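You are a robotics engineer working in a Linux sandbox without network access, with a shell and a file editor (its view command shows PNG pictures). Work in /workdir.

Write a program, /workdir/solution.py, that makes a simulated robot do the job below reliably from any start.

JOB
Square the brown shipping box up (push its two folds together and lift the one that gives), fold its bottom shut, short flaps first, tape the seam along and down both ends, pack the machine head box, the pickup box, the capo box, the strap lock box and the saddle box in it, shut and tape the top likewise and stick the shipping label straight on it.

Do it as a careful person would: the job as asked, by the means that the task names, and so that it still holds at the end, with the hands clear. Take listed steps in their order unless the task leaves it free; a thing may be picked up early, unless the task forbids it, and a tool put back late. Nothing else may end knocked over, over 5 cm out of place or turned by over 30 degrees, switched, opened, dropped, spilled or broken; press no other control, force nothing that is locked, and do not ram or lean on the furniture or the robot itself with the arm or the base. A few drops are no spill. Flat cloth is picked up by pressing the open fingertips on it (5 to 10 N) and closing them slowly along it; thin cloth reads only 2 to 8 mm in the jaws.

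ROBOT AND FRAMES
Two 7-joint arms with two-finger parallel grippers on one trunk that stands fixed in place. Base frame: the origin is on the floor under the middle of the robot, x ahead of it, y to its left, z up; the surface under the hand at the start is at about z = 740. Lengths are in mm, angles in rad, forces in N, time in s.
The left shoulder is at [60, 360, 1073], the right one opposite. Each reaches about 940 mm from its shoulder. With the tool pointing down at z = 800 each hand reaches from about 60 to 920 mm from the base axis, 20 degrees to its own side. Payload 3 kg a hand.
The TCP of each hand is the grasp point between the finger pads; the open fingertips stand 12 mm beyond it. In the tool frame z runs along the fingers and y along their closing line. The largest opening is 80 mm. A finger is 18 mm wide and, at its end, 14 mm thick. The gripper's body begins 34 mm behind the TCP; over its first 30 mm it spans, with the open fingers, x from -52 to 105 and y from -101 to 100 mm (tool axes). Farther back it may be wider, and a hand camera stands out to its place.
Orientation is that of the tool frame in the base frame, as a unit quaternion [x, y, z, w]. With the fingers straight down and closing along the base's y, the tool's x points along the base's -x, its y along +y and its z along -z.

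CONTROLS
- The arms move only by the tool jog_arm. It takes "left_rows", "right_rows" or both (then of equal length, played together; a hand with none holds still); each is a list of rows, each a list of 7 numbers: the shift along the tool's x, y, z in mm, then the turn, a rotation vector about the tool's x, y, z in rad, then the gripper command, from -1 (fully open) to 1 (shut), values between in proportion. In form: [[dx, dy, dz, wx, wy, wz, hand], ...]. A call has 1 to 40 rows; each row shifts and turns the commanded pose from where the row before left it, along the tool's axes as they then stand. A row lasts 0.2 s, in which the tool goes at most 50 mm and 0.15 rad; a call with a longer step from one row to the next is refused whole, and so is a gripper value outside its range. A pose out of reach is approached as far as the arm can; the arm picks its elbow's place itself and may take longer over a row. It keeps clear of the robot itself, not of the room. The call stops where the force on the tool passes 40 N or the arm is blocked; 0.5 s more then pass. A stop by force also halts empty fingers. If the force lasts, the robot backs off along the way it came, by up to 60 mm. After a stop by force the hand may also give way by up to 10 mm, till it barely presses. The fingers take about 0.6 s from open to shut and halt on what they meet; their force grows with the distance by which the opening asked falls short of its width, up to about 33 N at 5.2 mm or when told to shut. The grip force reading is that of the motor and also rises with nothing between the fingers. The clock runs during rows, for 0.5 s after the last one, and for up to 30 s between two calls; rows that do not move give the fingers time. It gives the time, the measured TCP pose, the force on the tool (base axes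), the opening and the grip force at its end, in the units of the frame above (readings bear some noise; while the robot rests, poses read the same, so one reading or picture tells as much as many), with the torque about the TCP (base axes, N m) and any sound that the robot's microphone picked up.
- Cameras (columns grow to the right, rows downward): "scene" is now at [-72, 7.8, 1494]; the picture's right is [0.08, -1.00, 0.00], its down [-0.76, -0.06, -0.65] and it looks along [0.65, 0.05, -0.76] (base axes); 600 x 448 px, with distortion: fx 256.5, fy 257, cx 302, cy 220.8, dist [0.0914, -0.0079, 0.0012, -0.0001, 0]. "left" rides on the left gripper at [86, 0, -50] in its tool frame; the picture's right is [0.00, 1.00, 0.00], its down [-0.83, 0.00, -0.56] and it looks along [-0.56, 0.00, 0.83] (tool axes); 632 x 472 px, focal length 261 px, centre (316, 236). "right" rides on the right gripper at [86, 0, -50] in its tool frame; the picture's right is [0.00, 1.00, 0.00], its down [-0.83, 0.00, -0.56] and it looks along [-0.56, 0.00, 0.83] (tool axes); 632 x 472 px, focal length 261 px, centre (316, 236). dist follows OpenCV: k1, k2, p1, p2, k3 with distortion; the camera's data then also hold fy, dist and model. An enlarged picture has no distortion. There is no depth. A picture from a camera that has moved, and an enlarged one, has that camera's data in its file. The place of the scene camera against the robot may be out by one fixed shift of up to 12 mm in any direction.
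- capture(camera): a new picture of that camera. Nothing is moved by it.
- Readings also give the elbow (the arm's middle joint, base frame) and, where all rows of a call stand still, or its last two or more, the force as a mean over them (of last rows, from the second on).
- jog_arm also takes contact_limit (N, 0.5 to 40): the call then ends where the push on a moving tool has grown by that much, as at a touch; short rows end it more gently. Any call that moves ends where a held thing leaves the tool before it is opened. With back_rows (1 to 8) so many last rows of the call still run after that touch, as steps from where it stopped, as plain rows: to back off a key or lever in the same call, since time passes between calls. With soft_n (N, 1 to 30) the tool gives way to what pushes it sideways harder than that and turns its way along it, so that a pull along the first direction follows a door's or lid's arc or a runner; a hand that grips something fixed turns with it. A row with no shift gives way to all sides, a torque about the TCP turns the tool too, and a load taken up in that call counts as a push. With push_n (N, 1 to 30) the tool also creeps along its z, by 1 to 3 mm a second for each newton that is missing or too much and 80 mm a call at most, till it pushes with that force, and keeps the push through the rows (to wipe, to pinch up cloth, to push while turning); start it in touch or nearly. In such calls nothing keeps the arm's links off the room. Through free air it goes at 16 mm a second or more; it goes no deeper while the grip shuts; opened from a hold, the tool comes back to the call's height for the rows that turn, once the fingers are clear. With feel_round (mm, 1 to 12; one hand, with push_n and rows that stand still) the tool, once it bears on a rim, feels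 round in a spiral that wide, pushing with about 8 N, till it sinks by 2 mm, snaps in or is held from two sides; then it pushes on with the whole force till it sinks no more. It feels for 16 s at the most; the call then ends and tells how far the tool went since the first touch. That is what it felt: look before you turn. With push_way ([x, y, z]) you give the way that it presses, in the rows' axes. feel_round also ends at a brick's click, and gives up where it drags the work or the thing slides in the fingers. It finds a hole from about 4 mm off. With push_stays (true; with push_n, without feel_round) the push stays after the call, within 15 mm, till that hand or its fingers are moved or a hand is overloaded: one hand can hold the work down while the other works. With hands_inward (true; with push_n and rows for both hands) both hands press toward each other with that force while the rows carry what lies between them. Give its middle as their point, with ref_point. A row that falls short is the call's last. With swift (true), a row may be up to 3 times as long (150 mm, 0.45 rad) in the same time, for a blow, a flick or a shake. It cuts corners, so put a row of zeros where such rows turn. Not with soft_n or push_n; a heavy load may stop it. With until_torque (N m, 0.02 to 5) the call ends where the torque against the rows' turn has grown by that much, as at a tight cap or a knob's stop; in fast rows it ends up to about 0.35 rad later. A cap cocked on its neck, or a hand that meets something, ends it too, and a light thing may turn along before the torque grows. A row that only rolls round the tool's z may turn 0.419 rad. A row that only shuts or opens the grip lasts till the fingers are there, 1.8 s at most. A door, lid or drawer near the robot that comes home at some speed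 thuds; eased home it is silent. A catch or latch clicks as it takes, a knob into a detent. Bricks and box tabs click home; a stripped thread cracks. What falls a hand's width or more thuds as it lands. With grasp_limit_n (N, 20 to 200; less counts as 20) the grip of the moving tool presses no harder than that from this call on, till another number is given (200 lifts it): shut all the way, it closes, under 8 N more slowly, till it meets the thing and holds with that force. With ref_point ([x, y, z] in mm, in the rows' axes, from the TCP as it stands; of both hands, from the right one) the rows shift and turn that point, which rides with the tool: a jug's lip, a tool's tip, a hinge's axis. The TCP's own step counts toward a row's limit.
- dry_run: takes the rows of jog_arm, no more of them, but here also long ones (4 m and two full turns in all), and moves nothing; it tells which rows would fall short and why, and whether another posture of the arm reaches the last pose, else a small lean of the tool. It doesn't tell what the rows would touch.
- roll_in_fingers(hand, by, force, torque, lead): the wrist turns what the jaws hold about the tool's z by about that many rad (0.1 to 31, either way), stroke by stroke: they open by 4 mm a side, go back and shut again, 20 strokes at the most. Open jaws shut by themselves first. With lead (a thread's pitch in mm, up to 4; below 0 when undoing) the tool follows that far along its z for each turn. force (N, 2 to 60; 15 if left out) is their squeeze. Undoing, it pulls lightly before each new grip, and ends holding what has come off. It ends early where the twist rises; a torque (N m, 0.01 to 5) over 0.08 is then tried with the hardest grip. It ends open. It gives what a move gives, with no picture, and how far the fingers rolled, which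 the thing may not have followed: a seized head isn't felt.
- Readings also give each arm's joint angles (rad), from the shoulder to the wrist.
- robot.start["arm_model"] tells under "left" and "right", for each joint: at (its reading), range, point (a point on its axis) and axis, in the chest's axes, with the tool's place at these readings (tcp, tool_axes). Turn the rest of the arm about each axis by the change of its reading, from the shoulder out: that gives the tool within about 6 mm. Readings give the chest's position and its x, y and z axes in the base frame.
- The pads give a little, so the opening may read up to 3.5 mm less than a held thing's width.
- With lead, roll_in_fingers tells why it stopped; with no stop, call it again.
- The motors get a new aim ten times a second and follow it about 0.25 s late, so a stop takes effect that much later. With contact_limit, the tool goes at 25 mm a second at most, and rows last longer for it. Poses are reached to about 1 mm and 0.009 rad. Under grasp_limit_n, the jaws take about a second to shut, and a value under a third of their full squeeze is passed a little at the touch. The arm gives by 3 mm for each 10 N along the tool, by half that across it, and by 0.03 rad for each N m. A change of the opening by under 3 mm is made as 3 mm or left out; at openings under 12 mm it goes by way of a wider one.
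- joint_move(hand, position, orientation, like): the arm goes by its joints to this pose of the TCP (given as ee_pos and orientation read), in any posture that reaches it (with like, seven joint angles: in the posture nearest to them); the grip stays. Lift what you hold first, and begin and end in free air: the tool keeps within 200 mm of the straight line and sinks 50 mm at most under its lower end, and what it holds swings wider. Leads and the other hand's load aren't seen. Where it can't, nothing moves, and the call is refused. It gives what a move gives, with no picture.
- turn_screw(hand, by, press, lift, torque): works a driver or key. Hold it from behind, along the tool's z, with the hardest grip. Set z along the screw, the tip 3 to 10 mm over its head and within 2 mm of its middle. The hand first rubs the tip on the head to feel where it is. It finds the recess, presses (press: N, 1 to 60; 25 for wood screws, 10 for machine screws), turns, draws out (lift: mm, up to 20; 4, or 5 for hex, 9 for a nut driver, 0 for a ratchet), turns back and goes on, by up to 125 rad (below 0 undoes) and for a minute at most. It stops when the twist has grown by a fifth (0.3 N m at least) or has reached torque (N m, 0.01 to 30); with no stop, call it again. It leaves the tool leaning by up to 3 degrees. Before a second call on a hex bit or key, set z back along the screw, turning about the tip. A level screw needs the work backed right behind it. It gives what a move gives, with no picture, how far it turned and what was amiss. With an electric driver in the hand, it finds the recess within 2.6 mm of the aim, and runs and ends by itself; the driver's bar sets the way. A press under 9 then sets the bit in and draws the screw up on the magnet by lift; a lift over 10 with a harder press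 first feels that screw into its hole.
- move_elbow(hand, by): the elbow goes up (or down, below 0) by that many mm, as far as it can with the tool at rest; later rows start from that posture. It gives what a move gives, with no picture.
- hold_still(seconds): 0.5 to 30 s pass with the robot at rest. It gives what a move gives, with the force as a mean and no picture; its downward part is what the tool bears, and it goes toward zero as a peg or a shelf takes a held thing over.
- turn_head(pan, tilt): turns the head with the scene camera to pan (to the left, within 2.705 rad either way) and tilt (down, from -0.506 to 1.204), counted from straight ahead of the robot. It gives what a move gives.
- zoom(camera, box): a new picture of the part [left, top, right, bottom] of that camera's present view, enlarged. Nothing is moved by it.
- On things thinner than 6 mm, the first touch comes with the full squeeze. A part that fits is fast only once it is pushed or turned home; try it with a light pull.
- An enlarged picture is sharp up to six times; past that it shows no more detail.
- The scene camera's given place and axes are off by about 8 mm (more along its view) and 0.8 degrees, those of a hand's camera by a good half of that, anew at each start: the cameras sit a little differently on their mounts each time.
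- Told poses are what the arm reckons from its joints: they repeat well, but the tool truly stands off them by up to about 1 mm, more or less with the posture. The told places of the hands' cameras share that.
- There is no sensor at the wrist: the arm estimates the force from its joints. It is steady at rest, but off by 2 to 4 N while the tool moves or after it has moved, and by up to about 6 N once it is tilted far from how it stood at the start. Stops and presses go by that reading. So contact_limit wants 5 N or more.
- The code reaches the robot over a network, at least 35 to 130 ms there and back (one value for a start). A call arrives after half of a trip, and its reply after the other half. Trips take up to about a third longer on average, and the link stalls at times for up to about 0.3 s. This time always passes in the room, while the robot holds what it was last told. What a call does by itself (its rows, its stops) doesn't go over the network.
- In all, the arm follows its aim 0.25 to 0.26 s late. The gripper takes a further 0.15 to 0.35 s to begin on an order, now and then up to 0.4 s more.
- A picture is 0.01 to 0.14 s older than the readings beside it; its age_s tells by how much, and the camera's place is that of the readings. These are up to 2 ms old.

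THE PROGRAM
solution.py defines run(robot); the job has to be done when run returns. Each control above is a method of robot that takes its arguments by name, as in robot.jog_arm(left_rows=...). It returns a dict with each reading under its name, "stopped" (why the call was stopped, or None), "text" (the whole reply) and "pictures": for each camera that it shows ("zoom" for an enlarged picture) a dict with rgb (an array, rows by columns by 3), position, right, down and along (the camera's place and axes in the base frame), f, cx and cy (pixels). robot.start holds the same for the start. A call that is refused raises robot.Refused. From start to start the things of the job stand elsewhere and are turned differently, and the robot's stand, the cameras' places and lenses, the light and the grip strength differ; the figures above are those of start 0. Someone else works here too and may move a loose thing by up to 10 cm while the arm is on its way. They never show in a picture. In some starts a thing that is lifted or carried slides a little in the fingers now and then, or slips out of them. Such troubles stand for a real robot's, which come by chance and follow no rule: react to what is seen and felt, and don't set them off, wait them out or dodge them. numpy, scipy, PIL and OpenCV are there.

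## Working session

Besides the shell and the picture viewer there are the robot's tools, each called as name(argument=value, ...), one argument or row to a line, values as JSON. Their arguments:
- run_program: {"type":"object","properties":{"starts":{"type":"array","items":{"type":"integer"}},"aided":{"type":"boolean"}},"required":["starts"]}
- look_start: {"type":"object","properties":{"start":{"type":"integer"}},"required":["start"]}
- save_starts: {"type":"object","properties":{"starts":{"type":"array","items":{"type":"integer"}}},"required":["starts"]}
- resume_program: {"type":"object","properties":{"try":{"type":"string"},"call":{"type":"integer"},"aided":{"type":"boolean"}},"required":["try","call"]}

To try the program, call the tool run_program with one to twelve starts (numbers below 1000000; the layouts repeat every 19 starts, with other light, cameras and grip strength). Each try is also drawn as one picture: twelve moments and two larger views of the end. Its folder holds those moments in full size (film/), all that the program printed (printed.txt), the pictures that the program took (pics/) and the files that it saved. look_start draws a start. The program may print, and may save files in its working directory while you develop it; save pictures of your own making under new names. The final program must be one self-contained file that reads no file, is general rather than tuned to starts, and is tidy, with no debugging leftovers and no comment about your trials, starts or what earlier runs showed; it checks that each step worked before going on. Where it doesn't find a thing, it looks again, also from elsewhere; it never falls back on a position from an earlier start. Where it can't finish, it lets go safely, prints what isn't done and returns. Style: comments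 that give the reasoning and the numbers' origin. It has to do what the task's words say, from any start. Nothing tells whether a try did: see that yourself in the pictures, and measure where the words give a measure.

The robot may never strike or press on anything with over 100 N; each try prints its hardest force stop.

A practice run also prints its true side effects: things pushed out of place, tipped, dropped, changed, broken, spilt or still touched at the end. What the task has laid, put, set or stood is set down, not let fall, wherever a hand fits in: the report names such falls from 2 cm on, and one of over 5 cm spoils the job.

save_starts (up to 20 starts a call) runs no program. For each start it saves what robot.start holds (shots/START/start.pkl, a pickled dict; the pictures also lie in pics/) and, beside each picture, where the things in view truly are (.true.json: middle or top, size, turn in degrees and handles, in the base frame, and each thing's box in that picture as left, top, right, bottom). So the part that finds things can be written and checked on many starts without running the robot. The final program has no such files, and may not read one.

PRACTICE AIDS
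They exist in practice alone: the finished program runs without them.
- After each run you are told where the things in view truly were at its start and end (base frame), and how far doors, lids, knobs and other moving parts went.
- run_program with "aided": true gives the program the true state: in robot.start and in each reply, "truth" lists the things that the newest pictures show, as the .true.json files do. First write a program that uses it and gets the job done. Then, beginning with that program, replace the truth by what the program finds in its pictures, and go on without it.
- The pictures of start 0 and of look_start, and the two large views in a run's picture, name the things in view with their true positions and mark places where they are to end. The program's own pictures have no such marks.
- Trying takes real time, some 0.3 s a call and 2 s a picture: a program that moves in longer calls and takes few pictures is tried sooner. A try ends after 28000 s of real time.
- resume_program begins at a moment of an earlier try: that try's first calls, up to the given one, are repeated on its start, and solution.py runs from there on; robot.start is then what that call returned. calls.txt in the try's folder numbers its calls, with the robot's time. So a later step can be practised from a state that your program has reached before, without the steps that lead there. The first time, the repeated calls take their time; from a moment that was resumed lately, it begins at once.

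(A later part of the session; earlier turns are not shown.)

```bash
cd /workdir; cat src/f_moves.py
```

```text
# ---------------------------------------------------------------- the hands' paths
# Each function gives a plan in the frame of the thing that is worked on. Its first phase is where
# the hands wait in free air while the thing is looked at once more.

TIP_EDGE = np.array([-FINGER_HALF_WIDTH, 0, TIP])   # the fingertips' edge on the side away from the camera
END, SIDE = HALF_LONG + BOARD, HALF_SHORT + BOARD    # the outer faces of the carton's walls


def both(pairs):
    return {"left": [pair[0] for pair in pairs], "right": [pair[1] for pair in pairs]}


def squaring(offset):
    """Pushes the flat carton's folds together and lifts the right one; offset is along the folds.

    The left fingers lean outwards so that their fold cannot climb, the right ones inwards so that
    theirs does. The pushes are overlaps: the arms give, and 15 mm in all make the 17 N that open it.
    """
    def pair(shear, left_push, right_push, up=0.0, shift=0.0):
        lean = np.interp(shear, [40, 90], [10, 40])
        # As the left wall rises it meets the corners of the left hand's block, and the carton shifts.
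        gap = max(0, BOARD * sin(shear - 6) - 0.5,
                  *((x * sin(shear) - z * cos(shear) + BOARD) / sin(shear) for x, z in ((36.8, 61), (32.9, 98))))
        shift = max(shift, gap)
        fold = (np.array([shift + 2 * HALF_LONG - right_push, offset, BOARD + up]) + 2 * HALF_SHORT * slope(shear)
                + BOARD * max(sin(lean), cos(shear - 90 - lean)) * slope(lean))
        return (tool_at((shift - gap + left_push, offset, 3.4 + up), frame(-slope(96), -X), TIP_EDGE),
                tool_at(fold, frame(-slope(90 + lean), slope(lean)), TIP_EDGE - 7 * Z))

    start = [(2, -2), (2, 0), (2, 2), (2, 4), (3, 4), (4, 4), (5, 4), (6, 4), (6, 6), (6, 8), (6, 9), (6, 9)]
    rise = [(a, np.interp(a, [6, 20, 45], [9, 3, 1.5])) for a in [*range(8, 20, 2), *range(20, 102, 3)]]
    # While the right finger bears down on it, the carton cannot slide back: it does so as it gets flat.
    back = [pair(a, 0, np.interp(a, [35, 45, 101], [-8, -1, -2]), shift=np.interp(a, [36, 65], [0, 42]))
            for a in range(96, 34, -4)]
    return [both([pair(2, -6, -6, 110)]), both([pair(2, -6, -6, 45)]), both([pair(2, -6, -6)]),
            both([pair(a, push, push) for a, push in start + rise]),
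            both(back + [(shifted(back[-1][0], 120 * Z), shifted(back[-1][1], 60 * Z + 20 * X))])]


def standing_up(shear, pitch, yaw, side):
    """Takes the lying carton by its upper long flap and stands it on its top flaps, where it lay.

    The hand is pitched where its body, 100 to either side, would otherwise meet the bench.
    """
    high = BOARD + 2 * HALF_SHORT * sin(shear)
    start = np.array([HALF_LONG + 2 * HALF_SHORT * cos(shear), -WALL / 2, high])
    end = np.array([HALF_LONG + 2 * HALF_SHORT * cos(shear), HALF_SHORT * sin(shear), BOTTOM_RIM + 0.5])
    # 20 mm deep on the flap, and towards the carton's centre of mass.
    grip = (np.array([-58 * cos(shear), 20 - FLAP, BOARD / 2]), rot(Z, yaw) @ frame(Y, side * X))

    def held(crease, angle):
        return compose((crease, rot(X, -angle)), grip)

    turned = []
    for angle in steps(pitch, 90, 12):
        share = (angle - pitch) / (90 - pitch)
        crease = start + (end - start) * share
        crease[2] = BOTTOM_RIM * sin(angle) + high * cos(angle) + 10   # the lowest edge just clears the bench
        turned.append(held(crease, angle))
    grasp, stood = held(start - 0.6 * pitch * Z, pitch), held(end, 90)
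    before = shifted(grasp, -55 * rot(Z, yaw) @ Y)
    return [{"right": poses} for poses in ([before], [grasp], turned, [stood], [shifted(stood, 70 * Z)])]


def overbending(rim, shear, beyond, goal, sides):
    """Holds the standing carton by both short flaps, racks it past square and sets it down square.

    The creases spring back by about half of what they were bent, so only that makes them rest square.
    """
    def pair(pose, angle, up):
        along = rot(Z, angle) @ X
        return [compose(pose, (end * (HALF_LONG * X + BOARD / 2 * np.cross(along, Z))
                               + (rim - BOARD + FLAP - 22 + up) * Z, frame(-Z, end * side * along)))
                for end, side in zip((-1, 1), sides)]

    racked = [pair(ORIGIN, angle, 6) for angle in steps(shear, beyond, 20)]
    racked += [pair(between(ORIGIN, goal, share), beyond + (90 - beyond) * share, 6) for share in steps(0, 1, 0.25)]
    return [both([pair(ORIGIN, shear, 90)]), both([pair(ORIGIN, shear, 0)]), both(racked),
            both([pair(goal, 90, 0)]), both([pair(goal, 90, 70)])]


def on_flap(crease, out, angle, along, off=BOARD):
    """A point of a flap folded in by angle: along from its crease, and off its inner face."""
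    return crease + along * (cos(angle) * Z - sin(angle) * out) + off * (cos(angle) * out + sin(angle) * Z)


def end_grip(rim, angle, side, back=0.0):
    """The right hand on the end of the near long flap, its fingers along the crease."""
    crease = np.array([HALF_LONG - 13, -HALF_SHORT, rim])
    way = on_flap(0, -Y, angle, 1, 0)
    R = frame(-cos(15) * X - sin(15) * way, side * way)
    return on_flap(crease, -Y, angle, 55, BOARD / 2) - back * R[:, 2], R


def folding_short(rim, side):
    """Folds both short flaps, then the near long one over them.

    The carton is too light to stand against a crease, so one hand always holds it: the left grips its
    flap while the right folds the other, whose body then stands before the long flaps' ends as a stop.
    The left flap is first bent a little way in: between the long flaps it keeps the walls from racking.
    """
    left_crease, right_crease = (np.array([end * HALF_LONG, 0, rim - BOARD]) for end in (-1, 1))
    # At this lean the left hand fits between the upright long flaps and leaves the near one room to fold.
    leaning = frame(-sin(24) * Y - cos(24) * Z, -Y)

    def left(x, height):
        return tool_at((x, 4, rim + height), leaning, TIP_EDGE)

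    def hook(angle):   # with the inner face of one open finger
        x, _, z = on_flap(left_crease, -X, angle, 72)
        return left(x + 40, z - rim)

    def push(angle, off=BOARD):   # at most 32 in from the crease, or the hand's body meets the long flaps
        R = frame(-slope(20), side * Z)
        point = on_flap(right_crease, X, angle, min(65, 32 / max(sin(angle), 0.1)), off)
        return tool_at(point, R, [-side * FINGER_HALF_WIDTH * np.sign(angle - 20.1), 0, TIP])

    held = left(-HALF_LONG - BOARD / 2, 52)
    return [{"left": [shifted(held, 98 * Z)], "right": [push(0, 60)]},
            {"left": [held], "right": [push(0, 12)]},
            {"left": [compose((left_crease, rot(Y, angle)), shifted(held, -left_crease)) for angle in steps(0, 26, 6)]},
            {"right": [push(angle) for angle in steps(0, 92, 6)]},
            {"left": [hook(angle) for angle in steps(8, 48, 8)] + [left(-2, 20), left(0, -3)]},
            {"right": [shifted(push(92), 12 * Z), shifted(push(92), 30 * Z + 75 * X), end_grip(rim, 0, side, 55)]},
            {"right": [end_grip(rim, 0, side)]},
            {"right": [end_grip(rim, angle, side) for angle in steps(0, 58, 8)]},
            {"left": [left(0, 140)]}]


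def holder(rim, x, y, height, outward=-X, lean=30):
    """The left hand's open fingers on the shut flaps; it leans outward, away from the other hand."""
    R = frame(-sin(lean) * outward - cos(lean) * Z, outward)
    return tool_at((x, y, rim + BOARD + height), R, TIP_EDGE * [-1, 1, 1])


def folding_long(rim, side):
    """Hooks the far long flap while the right hand holds the near one, then presses both flat.

    The pads bear little twist, so this is done close to the holding hand. Left alone, the flaps
    spring back about half way.
    """
    def at(y, height):
        return holder(rim, 56, y, height, lean=15)

    def hook(angle, off=BOARD, up=0.0):
        _, y, z = on_flap(np.array([0, HALF_SHORT, -BOARD]), Y, angle, 75, off)
        return at(y - 40, z + up)

    return [Afresh(left=[hook(0, 16, 50)]), {"left": [hook(0, 16)]},
            {"left": [hook(angle) for angle in steps(0, 46, 8)] + [at(0, 26)]},
            {"right": [end_grip(rim, 58, side, 55)]},
            {"left": [at(0, 8), at(0, -6)]}, {"left": [at(0, 90)]}]


def holding(rim):
    """Holds both long flaps down near the end where the taping finishes; the camera hangs beyond them.

    The arm gives by 0.4 mm for each N, so the hand bears down with about 22 N.
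    """
    return [{"left": [holder(rim, -66, 0, height) for height in heights]} for heights in ([90], [10, -9])]


def holding_aside(rim, x, lean):
    """Once the tape has caught both flaps, the left hand holds the carton from the far side of the gun's way."""
    return [Afresh(left=[holder(rim, x, 100, 60, Y, lean)]), {"left": [holder(rim, x, 66, h, Y, lean) for h in (10, -9)]}]


# The hand on the gun's handle. The pads alone cannot bear the gun's nose; at this pitch the handle's
# end comes to lie under the hand's block.
GUN_GRIP = (np.array([-188.5, 33.0, -4.0]), rot(Y, -26) @ frame(-Z, X))
GUN_BALLS = ((0, 0, 0, 30), (-105.5, 59, 0, 62), (-46, 25, 0, 38), (-236, 33, 0, 20), (-281, 33, 0, 20))
HANDLE_WIDTH = 22.0


NEAR_RAKE, FAR_RAKE, CUT_RAKE = 28, -66, -39
TAPE_END = 58.0   # the leaflet shows the tape a good half of the way down the end walls
WALL_GIVE, TOP_GIVE = 7.0, 4.0   # how far arm and grip give when the roller presses on a wall and on the top


def taping(rim, grip, felt):
    """Runs the gun up the carton's right end, along the seam and down its left end, and cuts the tape.

    felt shifts the gun's path to where touch has found the carton. The roller goes round the edges with
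    a few mm to spare, as it would jam on the boards' steps. rake is the nose's lead over the handle.
    """
    high = rim + BOARD

    def gun(point, rake, part=np.zeros(3)):
        return compose(tool_at(point + felt, rot(Y, rake) @ np.column_stack([-Z, X, -Y]), part), grip)

    def edge(end, angle, out, rake):
        return gun(np.array([end * END, 0, high]) + (ROLLER + out) * slope(angle), rake)

    def wall(end, down, out, rake):
        return gun(np.array([end * (END + ROLLER + out), 0, high - down]), rake)

    def seam(x, out, rake):
        return gun(np.array([x, 0, high + ROLLER + out]), rake)

    return [{"right": [wall(1, TAPE_END, 40, NEAR_RAKE)]},
            {"right": [wall(1, TAPE_END, 6, NEAR_RAKE)]},
            {"right": [wall(1, 5, -WALL_GIVE - 4, NEAR_RAKE), edge(1, 20, -3, 23), edge(1, 45, 2, 16), edge(1, 70, 4, 10),
                       edge(1, 90, 4, 5), seam(END - 14, 4, -4)]},
            {"right": [seam(END - 60, -TOP_GIVE, -4)]},
            {"right": [seam(0, -TOP_GIVE, -20), seam(15 - END, -TOP_GIVE, -35)]},
            {"right": [seam(4 - END, -TOP_GIVE, -40), edge(-1, 110, 0, -45), edge(-1, 135, 2, -52),
                       edge(-1, 160, 2, -59), wall(-1, 5, 0, FAR_RAKE), wall(-1, 11, -6, FAR_RAKE)]},
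            {"right": [wall(-1, TAPE_END, -12, FAR_RAKE)]},
            {"right": [wall(-1, TAPE_END, -7, -50), wall(-1, TAPE_END, -4, CUT_RAKE)]},
            {"right": [wall(-1, TAPE_END, 50, CUT_RAKE)]}]


def fetching_gun(grip):
    return [{"right": [shifted(grip, up * Z)]} for up in (130, 40, 0, 140)]


def dragging_gun(goal, along, pitch, side):
    """Drags the gun over the mat to goal, by whatever part of its handle the hand can get at."""
    grip = (np.array([along, 33.0, -2.0]), rot(Y, pitch) @ frame(-Z, side * X))
    there = compose(goal, grip)
    return [{"right": [pose]} for pose in (shifted(grip, 130 * Z), shifted(grip, 40 * Z), grip, there, shifted(there, 130 * Z))]


def flipping(yaw):
    """Clamps the carton's long walls between the open fingertips and turns it end over end.

    The fingertips only have friction within 8 degrees of square to the wall. So they first close pitched,
    at a yaw to the carton at which both arms reach, and it slides into line between them. They then clamp
    as near the open end as the hands' cameras allow, so that the wrists clear the bench when it is over.
    """
    low, high = 109.0, BOTTOM_RIM + BOARD
    askew = (SIDE + 56 * abs(sin(yaw))) / cos(yaw) - SIDE   # the open fingertips reach 56 to either side

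    def pair(angle, gap, up, pitch=7):
        roll, pitch = rot(Y, angle), pitch * cos(angle) * abs(cos(angle))
        centre = (END * sin(angle) + max(low * cos(angle), (low - high) * cos(angle)) + up) * Z
        return [compose(spot((0, 0, 0), yaw),
                        tool_at(centre + out * (SIDE + gap + FINGER_HALF_WIDTH * abs(sin(pitch))),
                                roll @ frame(-cos(pitch) * out - sin(pitch) * Z, -Z), TIP * Z)) for out in (Y, -Y)]

    return [both([pair(0, askew + 22, 70, 25)]), both([pair(0, askew + 10, 20, 25)]),
            both([pair(0, -1.5, 20, 25), pair(0, 5, 20, 25)]), both([pair(0, 5, 0)]), both([pair(0, -5, 0)]),
            both([pair(angle, -5, 14) for angle in steps(0, 180, 8)]), both([pair(180, -5, -1)]),
            both([pair(180, 10, -1), pair(180, 22, 50)])]


def goods_grip(name, side, pitch=0.0):
    """The hand across a small box's width, at most 45 from the end that will face the carton's wall.

    The TCP is level with its top: only so shallow a grip keeps the wrist above the carton's flaps.
    """
    length, _, height, _ = GOODS[name]
    return (np.array([side * min(0, 45 - length / 2), 0, height - abs(pitch) / 8]),
            rot(Y, pitch) @ frame(-Z, side * X))


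def goods_jaws(name):
    return min(80, GOODS[name][1] + 30)


def picking(hand, grip, yaw=0.0):
    """Comes down on a small box, or sets it down. At a yaw, the box swings into line as the jaws shut."""
    p, R = grip[0], rot(Z, yaw) @ grip[1]
    return [{hand: [(p + by, R)]} for by in (70 * Z - 40 * R[:, 2], 30 * Z, 0 * Z, 60 * Z)]


def stowing(name, hand, end, floor, side, lean):
    """Lowers a small box into the carton: onto the pile in the middle, or towards one end (end = +-1).

    The hand only fits in with its body along the seam, and then has 11 mm of play that way, and more as
    it leans. So it leans to set a box down off the middle, leans the other way to get the shut fingers
    behind it, and shoves it to the end by opening them.
    """
    _, width, height, _ = GOODS[name]

    def at(lean, z, x=None):
        x = np.sign(lean) * (11 if end else -6) + 0.75 * lean if x is None else x
        return np.array([x, -28 * side, z]), frame(-slope(90 + lean), side * Y)

    down = floor + height * cos(lean) + width / 2 * abs(sin(lean))
    above = TOP_RIM + FLAP + height + 20
    phases = [[at(lean, z)] for z in (above, down + 12, down)]
    if end:
        over, low, back = floor + height + TIP + 12, floor + height + 3, lean - end * 22
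        phases += [[at(lean, over), at(0, over), at(back, over)],
                   [at(back, low + 2), at(0, low, -end * 11)], [at(0, low, end * 5)]]
    return [{hand: poses} for poses in phases + [[at(0 if end else lean, above)]]]


def fingertips(point, pitch, way=X, side=1):
    """The hand pointing along way, pitched down, with its fingers one over the other."""
    return tool_at(point, frame(cos(pitch) * way - sin(pitch) * Z, side * np.cross(Z, way)), TIP * Z)


def peeling(side):
    """Pinches the label's free end and peels it up and forward off the feeder.

    At 60 degrees the hand's body clears the bench. The jaws shut where the end comes to be
    as it bends up about the feeder's edge.
    """
    edge = (STRIP - LABEL_HALF[0]) * X
    under, pinch = fingertips(edge - 14 * X, 60, side=side), fingertips(edge + 6 * slope(30) + 12 * slope(120), 60, side=side)
    off = [fingertips(edge + peeled * X + (peeled + 14) * slope(180 - angle), 60, side=side)
           for peeled, angle in ((5, 55), (30, 55), (60, 60), (90, 60))]
    return [{"right": poses} for poses in ([shifted(under, 70 * Z - 40 * X)], [shifted(under, -40 * X), under],
                                           [pinch], off + [shifted(off[-1], 60 * Z)])]


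def laying(way, side):
    """Sets the hanging label's far edge on the carton and lowers it strip by strip, drawing back along -way."""
    top = (TOP_RIM + BOARD + 0.4) * Z

    def held(angles, pitch, up=0.0):
        bend = top + LABEL_HALF[0] * way + up * Z - sum(STRIP * (cos(a) * way - sin(a) * Z) for a in angles)
        return fingertips(bend - 13 * (cos(pitch) * way - sin(pitch) * Z), pitch, way, side)

    hanging = (56, 59, 60)
    laid = [held(hanging, 50), held((52, 42, 30), 55), held((45, 25, 0), 60), held((30, 0, 0), 62), held((14, 0, 0), 65)]
    away = [shifted(laid[-1], by) for by in (-8 * way - 3 * Z, -35 * way + 3 * Z, -45 * way + 70 * Z)]
    return [{"right": poses} for poses in ([held(hanging, 50, 70)], [held(hanging, 50, 8)], laid, away)]


def dabbing(way, side):
    """Presses each strip of the label down with the open fingertips."""
    def at(strip, up):
        return tool_at(strip * STRIP * way + (TOP_RIM + BOARD + up) * Z, frame(-Z, side * way), TIP * Z)

    dabs = [at(strip, up) for strip in (1.5, 0.5, -0.5, -1.5) for up in (8, -3, -3, 8)]
    return [{"right": [at(1.5, 70)]}, {"right": dabs[:1]}, {"right": dabs}, {"right": [at(-1.5, 70)]}]
```

```bash
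cd /workdir; sed -n 1,260p src/g_job.py
```

```text
# ---------------------------------------------------------------- the job

# Both arms reach the carton's ends and the gun's whole run only near this place, and with the seam
# about at the heading that best_heading gives. The clamp that turns it over needs a flatter one.
BEST_PLACE = np.array([515.0, 45.0, TABLE])
FLIP_HEADINGS = (-34, -38, -30, -26, -22)
SQUARING_OFFSETS, SQUARING_JAWS = (0, -25, 25), {"left": 40, "right": 10}
AMPLE = 0.15          # a reserve of the arms that leaves room for the carton to be a few mm off
WORK_RADIUS = 250.0   # how far from the carton's middle the hands come down as low as a small box
HOLDS = ((0, 40), (-40, 40), (40, 40), (0, 30), (0, 55))   # where, and at what lean, the carton is held aside


def best_heading(point):
    return -46 - 0.11 * (point[0] - BEST_PLACE[0])


def folding(rim, side):
    return folding_short(rim, side) + folding_long(rim, side)


def pickings(name, hands):
    """The ways to take a small box up, the plainest first."""
    return {(hand, side, pitch, yaw): picking(hand, goods_grip(name, side, pitch), yaw)
            for pitch in (0, 15, -15, 30, -30, 45, -45) for yaw in (0, 22, -22) for hand in hands for side in (1, -1)}


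def taping_held(rim, grip, felt, hold):
    """The gun's run together with the left hand's two holds."""
    (before, *run), (over, down) = taping(rim, grip, felt), holding(rim)
    return [{**over, **before}, down, *run[:3], over, *holding_aside(rim, *hold), *run[3:]]


class Job:
    """The steps of the job. Each looks again just before it touches, and checks what it has done."""

    def __init__(self, robot):
        self.rig = Rig(robot)
        self.sight = Sight(self.rig)
        self.room, self.things = self.rig.room, self.rig.room.things
        self.shear = FLAT
        self.work = {}    # where the carton is shut, for each height of its rim
        self.taken = {}   # where things were taken up

    def where(self, name):
        return self.things[name][0]

    def expect(self, name, pose=None, solids=None):
        """Notes what a step should have made of a thing; the next look starts from that."""
        self.things[name] = (pose or self.where(name), solids or self.things[name][1])

    def carry(self, hand, grip=None, balls=()):
        """Tells the planner what a hand holds: balls in the frame in which the tool's pose is grip."""
        self.rig.planner.arms[hand].load = [(*local(grip, ball[:3]), ball[3]) for ball in balls]

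    def approach(self, name, plan, keys, jaws, **terms):
        """Brings the hands before a thing for the best of the plans plan(*key), and looks at it from there.

        If the thing has been moved meanwhile, this starts over. Returns the key and the phases.
        """
        for _ in range(4):
            before = self.where(name)
            key = self.rig.ready({key: within(before, plan(*key)) for key in keys}, jaws, [name], **terms)
            if not self.sight.look(name):
                self.sight.seek(name)
            elif np.all(np.less(apart(before, self.where(name)), (15, 6))):
                return key, within(self.where(name), plan(*key))
        raise Failed(f"the {name} does not stay in its place")

    # ---- room to work in

    def reserve(self, name, plans, jaws):
        """What the arms would have to spare in the best of some plans on a thing."""
        plans = {k: within(self.where(name), plan) for k, plan in enumerate(plans)}
        return self.rig.select(plans, jaws, [name], ample=AMPLE)[0]

    def reserve_at(self, pose, rim, to_beat=-1):
        """The least that the arms would have to spare in shutting the carton there, and in turning it over."""
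        def reserves():
            self.expect(CARTON, solids=standing_carton(rim, upper=AJAR))
            yield self.reserve(TAPE_GUN, [fetching_gun(GUN_GRIP)], {"right": 50})
            if rim == BOTTOM_RIM:
                yield self.reserve(CARTON, [flipping(goal - heading(pose[1][:, 0])) for goal in FLIP_HEADINGS],
                                   {"left": 80, "right": 80})
            self.expect(CARTON, solids=standing_carton(rim))
            yield self.reserve(CARTON, [folding(rim, side) for side in (-1, 1)], {"left": 50, "right": 0})
            self.expect(CARTON, solids=standing_carton(rim, upper=SHUT))
            del self.things[TAPE_GUN]
            self.carry("right", GUN_GRIP, GUN_BALLS)
            yield self.reserve(CARTON, [taping_held(rim, GUN_GRIP, np.zeros(3), hold) for hold in HOLDS],
                               {"left": 80, "right": HANDLE_WIDTH})

        least = 9
        with self.room.supposing({CARTON: (pose, standing_carton(rim))}):
            for reserve in reserves():
                least = min(least, reserve)
                if least <= to_beat:
                    break
        self.carry("right")
        return least

    def work_place(self, rim):
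        """A free place for the carton at which the arms can shut it, and what they have to spare there."""
        ranked = []
        for point in grid(BEST_PLACE, 120, 24):
            for turn in (0, -4, 4):
                pose = spot(point, best_heading(point) + turn)
                space = self.room.space(pose, (END, SIDE), [CARTON])
                # The corners sweep 25 when it is turned, and a hand wants 80. One corner may jut over the bench's edge.
                if space > 25 and self.room.inside(point) > 120:
                    ranked.append((np.linalg.norm(point - BEST_PLACE) + 4 * abs(turn) + max(0, 80 - space) / 2, pose))
        best = (None, -1)
        for tried, (_, pose) in enumerate(sorted(ranked, key=lambda r: r[0])[:24]):
            best = max(best, (pose, self.reserve_at(pose, rim, best[1] + 0.05)), key=lambda b: b[1] - 0.06 * (b is not best))
            if best[1] > AMPLE - 0.03 * tried:   # the longer the search, the less will do
                break
        return best

    def squaring_reserve(self):
        return self.reserve(CARTON, [squaring(offset) for offset in SQUARING_OFFSETS], SQUARING_JAWS)

    def gun_places(self):
        """Where the gun lies, then free places close by, those farthest from the work first.

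        Within 38 mm and 18 degrees it still counts as being in its place.
        """
        home, middle, places = self.where(TAPE_GUN), spot((-141.5, 50.5, 0)), []
        for way in range(0, 360, 45):
            for turn in (0, -18, 18):
                pose = compose(home, compose(middle, compose(spot(38 * rot(Z, way) @ X, turn), inverse(middle))))
                gaps = [self.room.gaps(place(pose, s.pose[0] + s.edges(20)[0]), 0, [BENCH, TAPE_GUN]).min() for s in GUN]
                if min(gaps) > 8 and self.room.inside(place(pose, GUN[2].pose[0])) > 0:
                    places.append((np.linalg.norm(place(pose, GUN[0].pose[0]) - BEST_PLACE) - abs(turn), pose))
        return [home] + [pose for _, pose in sorted(places, key=lambda p: -p[0])]

    def make_room(self):
        """Chooses where the carton is to be shut, and clears the gun and the small boxes out of the way.

        What lies behind that place can only be reached as long as the carton is flat.
        """
        options = []
        for pose in self.gun_places():
            with self.room.supposing({TAPE_GUN: (pose, GUN), **dict.fromkeys(GOODS)}):
                least = min(self.squaring_reserve(), self.reserve(TAPE_GUN, [fetching_gun(GUN_GRIP)], {"right": 50}))
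                if least > 0 or least > -1 and not options:
                    work, reserves = zip(*(self.work_place(rim) for rim in (BOTTOM_RIM, TOP_RIM)))
                    options.append((min(least, *reserves), pose, work))
                    if max(option[0] for option in options) > 0.1 - 0.1 * len(options) or len(options) == 6:
                        break
        reserve, gun, work = max(options, key=lambda option: option[0], default=(-1, None, None))
        if reserve <= -1:
            raise Failed("there is no free place at which the arms can shut the carton")
        self.work = dict(zip((BOTTOM_RIM, TOP_RIM), work))
        if gun is not self.where(TAPE_GUN):
            self.drag_gun(gun)
        for name in GOODS:
            if self.in_the_way(name, reserve):
                self.set_down(name, *self.pick(name, ["left"] if self.picking_reserve(name, ["left"]) > 0 else HANDS))

    def picking_reserve(self, name, hands=HANDS):
        return self.reserve(name, pickings(name, hands).values(), dict.fromkeys(HANDS, goods_jaws(name)))

    def in_the_way(self, name, reserve):
        """Whether a small box would hinder the work on the carton, or be harder to take from beside that."""
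        gap = min(self.things[name][1][0].gaps(local(self.where(name), work[0] + 10 * Z)) for work in self.work.values())
        packed = dict.fromkeys(list(GOODS)[:list(GOODS).index(name)])
        with self.room.supposing({CARTON: (self.work[TOP_RIM], standing_carton(TOP_RIM)), **packed}):
            later = self.picking_reserve(name)
        if gap < np.hypot(END, SIDE) + 30 or later < AMPLE and later < self.picking_reserve(name) - 0.2:
            return True
        with self.room.supposing({other: None for other in GOODS if other != name}):
            enough = min(reserve - 0.1, AMPLE)
            return (self.squaring_reserve() < enough
                    or gap < WORK_RADIUS and self.reserve_at(self.work[BOTTOM_RIM], BOTTOM_RIM) < enough)

    # ---- the carton

    def open_carton(self):
        rig = self.rig
        _, (over, near, down, push, away) = self.approach(
            CARTON, squaring, [(offset,) for offset in SQUARING_OFFSETS], SQUARING_JAWS)
        rig.move(chain([over, near]))
        rig.move(down, contact_limit=12)
        rig.move(push)
        rig.move(away)
        self.shear, = self.sight.find(CARTON, lying_carton, [(30,), (45,), (15,), (FLAT,)])
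        if self.shear < 15:
            raise Failed(f"the carton's walls only opened by {self.shear:.0f} degrees")

    def stand_bottom_up(self):
        rig = self.rig
        keys = [(pitch, yaw, side) for pitch in (20, 30) for yaw, side in ((0, 1), (0, -1), (20, 1), (-20, -1))]
        _, (before, grasp, turned, stood, away) = self.approach(
            CARTON, lambda *key: standing_up(self.shear, *key), keys, {"right": 60})
        rig.move(chain([before, grasp]), step=25)
        if not rig.take({"right": BOARD}):
            raise Failed("the flap is not in the fingers")
        rig.move(turned, step=20, turn=0.08)
        rig.move(stood, step=5)
        rig.grip({"right": 30})
        rig.move(away)
        self.expect(CARTON, compose(self.where(CARTON), spot((HALF_LONG + HALF_SHORT * cos(self.shear), 0, 0))))
        self.see_shear(BOTTOM_RIM, self.shear)

    def see_shear(self, rim, guess):
        self.expect(CARTON, solids=standing_carton(rim, guess))
        self.shear, = self.sight.find(CARTON, lambda shear: standing_carton(rim, shear), [(guess,), (guess - 15,), (guess + 15,)])

    def set_square(self, rim, beyond):
        rig, work = self.rig, self.work[rim]
        _, (over, down, racked, stood, away) = self.approach(
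            CARTON, lambda *sides: overbending(rim, self.shear, beyond, compose(inverse(self.where(CARTON)), work), sides),
            [(1, 1), (1, -1), (-1, 1), (-1, -1)], {"left": 50, "right": 50})
        rig.move(chain([over, down]), step=25)
        if not rig.take({"left": BOARD, "right": BOARD}):
            raise Failed("the short flaps are not in the fingers")
        rig.move(racked, step=20, turn=0.1)
        rig.move(stood)
        rig.grip({"left": 40, "right": 40})
        rig.move(away)
        self.expect(CARTON, work)
        self.see_shear(rim, 90)

    def fold_flaps(self, rim):
        """Folds the upper end's flaps, the short ones first."""
        rig = self.rig
        _, (over, down, bend, push, hook, across, inward, roll, lift, *rest) = self.approach(
            CARTON, lambda side: folding(rim, side), [(-1,), (1,)], {"left": 50, "right": 0})
        rig.move(chain([over, down]), step=25)
        if not rig.take({"left": BOARD}):
            raise Failed("the short flap is not in the fingers")
        rig.move(bend, step=8, turn=0.06)
        rig.move(push, step=8)
        rig.grip({"left": 80})
        rig.move(hook, step=10)
        rig.move(across, step=25, jaws={"right": 40})
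        rig.move(inward, step=15)
        if not rig.take({"right": BOARD}):
            raise Failed("the long flap is not in the fingers")
        rig.move(roll, step=10, turn=0.06)
        rig.move(lift, step=25)
        self.expect(CARTON, solids=standing_carton(rim, upper=(85, 85, 0, 0)))
        rig.ready({0: rest}, {}, [CARTON], stay=["right"])
        _, down, hook, leave, flat, away = rest
        rig.move(down, step=20)
        rig.move(hook, step=8)
        rig.grip({"right": 12})
        rig.move(leave, step=15)
        rig.move(flat, step=10, last=GENTLY)
        rig.move(away, step=20)
        self.expect(CARTON, solids=standing_carton(rim, upper=AJAR))

    def turn_over(self):
        rig = self.rig
        now = heading(self.where(CARTON)[1][:, 0])
        (yaw,), (over, near, align, level, clamp, turned, down, away) = self.approach(
            CARTON, flipping, [(goal - now,) for goal in FLIP_HEADINGS], {"left": 80, "right": 80})
        rig.move(chain([over, near]), step=20)
        rig.move(align, step=4)
```

```bash
cd /workdir; sed -n 261,460p src/g_job.py
```

```text
        rig.move(level, step=10)
        rig.move(clamp, step=4)
        rig.move(turned, step=20, turn=0.1)
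        rig.move(down, step=5)
        rig.move(away, step=10)
        self.expect(CARTON, compose(self.where(CARTON), spot((0, 0, 0), yaw)), standing_carton(TOP_RIM))
        self.shear = 90.0
        self.sight.find(CARTON)

    # ---- the tape

    def drag_gun(self, goal):
        rig = self.rig
        keys = [(along, pitch, side) for along in (-190, -235, -275) for pitch in (0, -20, 20) for side in (1, -1)]
        _, (over, near, down, drag, lift) = self.approach(
            TAPE_GUN, lambda *key: dragging_gun(compose(inverse(self.where(TAPE_GUN)), goal), *key), keys, {"right": 50})
        rig.move(chain([over, near]))
        rig.move(down, contact_limit=12)
        if not rig.take({"right": HANDLE_WIDTH}):
            raise Failed("the tape gun is not in the fingers")
        rig.move(drag, step=6, turn=0.04)
        rig.grip({"right": 50})
        rig.move(lift)
        self.expect(TAPE_GUN, goal)
        self.sight.find(TAPE_GUN)

    def take_gun(self):
        rig = self.rig
        _, (over, near, down, lift) = self.approach(TAPE_GUN, lambda: fetching_gun(GUN_GRIP), [()], {"right": 50})
        rig.move(chain([over, near]))
        rig.move(down, contact_limit=12)
        if not rig.take({"right": HANDLE_WIDTH}):
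            raise Failed("the tape gun is not in the fingers")
        self.taken[TAPE_GUN] = self.things.pop(TAPE_GUN)[0]
        self.carry("right", GUN_GRIP, GUN_BALLS)
        rig.move(lift, step=20)

    def put_gun_back(self, grip):
        rig = self.rig
        over, near, down, lift = phases = within(self.taken[TAPE_GUN], fetching_gun(grip))
        rig.ready({0: phases}, {}, self.things)   # the gun fits between them, as it came from there
        rig.move(near, step=25)
        rig.move(down, step=8)
        rig.grip({"right": 50})
        self.carry("right")
        self.things[TAPE_GUN] = (self.taken[TAPE_GUN], GUN)
        rig.move(lift)

    def tape_seam(self, rim):
        rig = self.rig
        self.take_gun()
        felt = np.zeros(3)
        hold, (over, down, *_) = self.approach(
            CARTON, lambda *hold: taping_held(rim, GUN_GRIP, felt, hold), HOLDS, {"left": 80})
        carton, grip = self.where(CARTON), self.sight.held(TAPE_GUN, "right", GUN, GUN_GRIP)

        def go(phase, step):
            rig.move(within(carton, taping(rim, grip, felt))[phase], step=step, turn=0.08)

        def feel(way, force, expected):
            felt[:] += (rig.press("right", carton[1] @ way, force, expected + 10) - expected) * way

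        rig.move(chain([over, down]), step=12, last=GENTLY)
        self.expect(CARTON, solids=standing_carton(rim, upper=SHUT))
        go(1, 10)
        feel(-X, 4.5, 6 + WALL_GIVE)
        go(2, 5)
        feel(-Z, 10, 4 + TOP_GIVE)
        go(3, 6)
        rig.move({"left": over["left"]}, step=25)
        plans = {key: within(carton, taping_held(rim, grip, felt, key))[6:] for key in (hold, *HOLDS)}
        over, down, *_ = plans[rig.ready(plans, {}, [CARTON], stay=["right"])]
        rig.move(down, step=15, last=GENTLY)
        go(4, 10)
        go(5, 5)
        go(6, 5)
        rig.heard = ""
        go(7, 4)
        for _ in range(5):   # the blade has to bear on the wall
            if "snap" not in rig.heard:
                rig.move({"right": [shifted(rig.aim["right"], 3 * carton[1][:, 0])] * 2})
        go(8, 8)
        rig.move(over)
        self.put_gun_back(grip)

    # ---- the goods

    def pick(self, name, hands=HANDS):
        """Takes a small box up, with the hand upright if it can be. Returns the hand, its side and its pitch."""
        rig, (length, width, height, _), plans = self.rig, GOODS[name], pickings(name, hands)
        (hand, side, pitch, _), (over, near, down, lift) = self.approach(
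            name, lambda *key: plans[key], plans, dict.fromkeys(HANDS, goods_jaws(name)))
        rig.move(chain([over, near]))
        rig.move(down, contact_limit=8)
        if not rig.take({hand: width}, 20):
            raise Failed(f"the {name} is not in the fingers")
        self.taken[name] = self.things.pop(name)[0]
        self.carry(hand, goods_grip(name, side, pitch), [(x, 0, height / 2, 32) for x in (25 - length / 2, 0, length / 2 - 25)])
        rig.move(lift, step=25)
        return hand, side, pitch

    def set_down(self, name, hand, side, pitch):
        """Puts the held box at a free place off the work, where the hand can take it upright."""
        rig, (length, width, _, _), ranked = self.rig, GOODS[name], []
        handy, laying_down = np.array([520, 380 if hand == "left" else -330, TABLE]), picking(hand, goods_grip(name, side, pitch))
        for point in grid(handy, 240):
            if self.room.inside(point) > length / 2 + 25 and all(
                    np.linalg.norm(point - work[0]) > WORK_RADIUS + length / 2 for work in self.work.values()):
                for yaw in range(0, 360, 45):
                    # The open fingers need room at its long sides.
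                    space = self.room.space(spot(point, yaw), (length / 2, width / 2 + 15))
                    ranked += [(np.linalg.norm(point - handy) / 8 - min(50, space), spot(point, yaw))] * int(space > 18)
        places = [pose for _, pose in sorted(ranked, key=lambda r: r[0])[:200]]
        plan = laying_down + picking(hand, goods_grip(name, side))[:3]
        with self.room.supposing({"work": (self.work[TOP_RIM], standing_carton(TOP_RIM))}):
            _, key, _ = rig.select({k: within(pose, plan) for k, pose in enumerate(places)}, {hand: goods_jaws(name)})
        pose = self.taken[name] if key is None else places[key]
        _, near, down, lift = phases = within(pose, laying_down)
        rig.ready({0: phases}, {})
        rig.move(near, step=25)
        rig.move(down, step=4, contact_limit=6, may_stop=True)
        rig.grip({hand: width + 20})
        self.carry(hand)
        rig.move(lift, step=25)
        self.things[name] = (pose, goods_solids(name))

    def pack(self, name, end, floor):
        rig, width = self.rig, GOODS[name][1]
        hand, side, pitch = self.pick(name)
        if pitch:   # only an upright hand fits into the carton
            self.set_down(name, hand, side, pitch)
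            hand, side, pitch = self.pick(name)
        leans = [end * lean for lean in (11, 6, 16)] if end else (0, 8, -8)
        keys = [(side, lean) for lean in leans for side in (1, -1)]
        _, (over, near, down, *shove, away) = self.approach(
            CARTON, lambda *key: stowing(name, hand, end, floor, *key), keys, {})
        rig.move(chain([over, near]), step=15)
        rig.move(down, step=4, contact_limit=5, may_stop=True)
        rig.grip({hand: width + 10})
        self.carry(hand)
        if end:
            rig.move(shove[0], step=15)
            rig.grip({hand: 0})
            rig.move(shove[1], step=6)
            rig.grip({hand: 80})
            rig.move(shove[2], step=6)
            rig.grip({hand: 50})
        rig.move(away, step=25)

    # ---- the label

    def stick_label(self):
        rig = self.rig
        _, (over, under, pinch, peel) = self.approach(SHIPPING_LABEL, peeling, [(1,), (-1,)], {"right": 40})
        rig.move(chain([over, under]), step=20)
        rig.move(pinch, step=4, jaws={"right": 20})
        rig.grip({"right": 12})
        rig.grip({"right": 0})
        rig.move(peel, step=5)
        self.expect(SHIPPING_LABEL, solids=LABEL[1:])
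        self.carry("right", ORIGIN, [(0, 0, 60, 55), (0, 0, 95, 50)])
        keys = [(yaw, side) for yaw in (0, 180, 90, -90) for side in (1, -1)]
        (yaw, _), (over, near, laid, away) = self.approach(
            CARTON, lambda yaw, side: laying(rot(Z, yaw) @ X, side), keys, {})
        rig.move(chain([over, near]), step=15)
        rig.move(laid, step=4, turn=0.05)
        rig.grip({"right": 20})
        self.carry("right")
        rig.move(away, step=6)
        _, (over, near, dabs, away) = self.approach(
            CARTON, lambda side: dabbing(rot(Z, yaw) @ X, side), [(1,), (-1,)], {"right": 40})
        rig.move(chain([over, near]))
        rig.move(dabs, step=12)
        rig.move(away)

    def steps(self):
        """The job as (what is done, method, arguments)."""
        # The two large boxes go to the carton's ends, on its short flaps; the others are piled up between them.
        packing, pile = [], BOARD
        for name, end in zip(GOODS, (-1, 1, 0, 0, 0)):
            packing.append((f"pack the {name}", self.pack, name, end, 2 * BOARD if end else pile))
            pile += 0 if end else GOODS[name][2]
        return [("find the things", self.sight.survey),
                ("make room", self.make_room),
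                ("open the flat carton", self.open_carton),
                ("stand it bottom up", self.stand_bottom_up),
                ("set it square", self.set_square, BOTTOM_RIM, 134),
                ("fold its bottom shut", self.fold_flaps, BOTTOM_RIM),
                ("tape its bottom", self.tape_seam, BOTTOM_RIM),
                ("turn it over", self.turn_over),
                ("set it back in its place", self.set_square, TOP_RIM, 90),
                *packing,
                ("fold its top shut", self.fold_flaps, TOP_RIM),
                ("tape its top", self.tape_seam, TOP_RIM),
                ("stick the label on", self.stick_label)]
```

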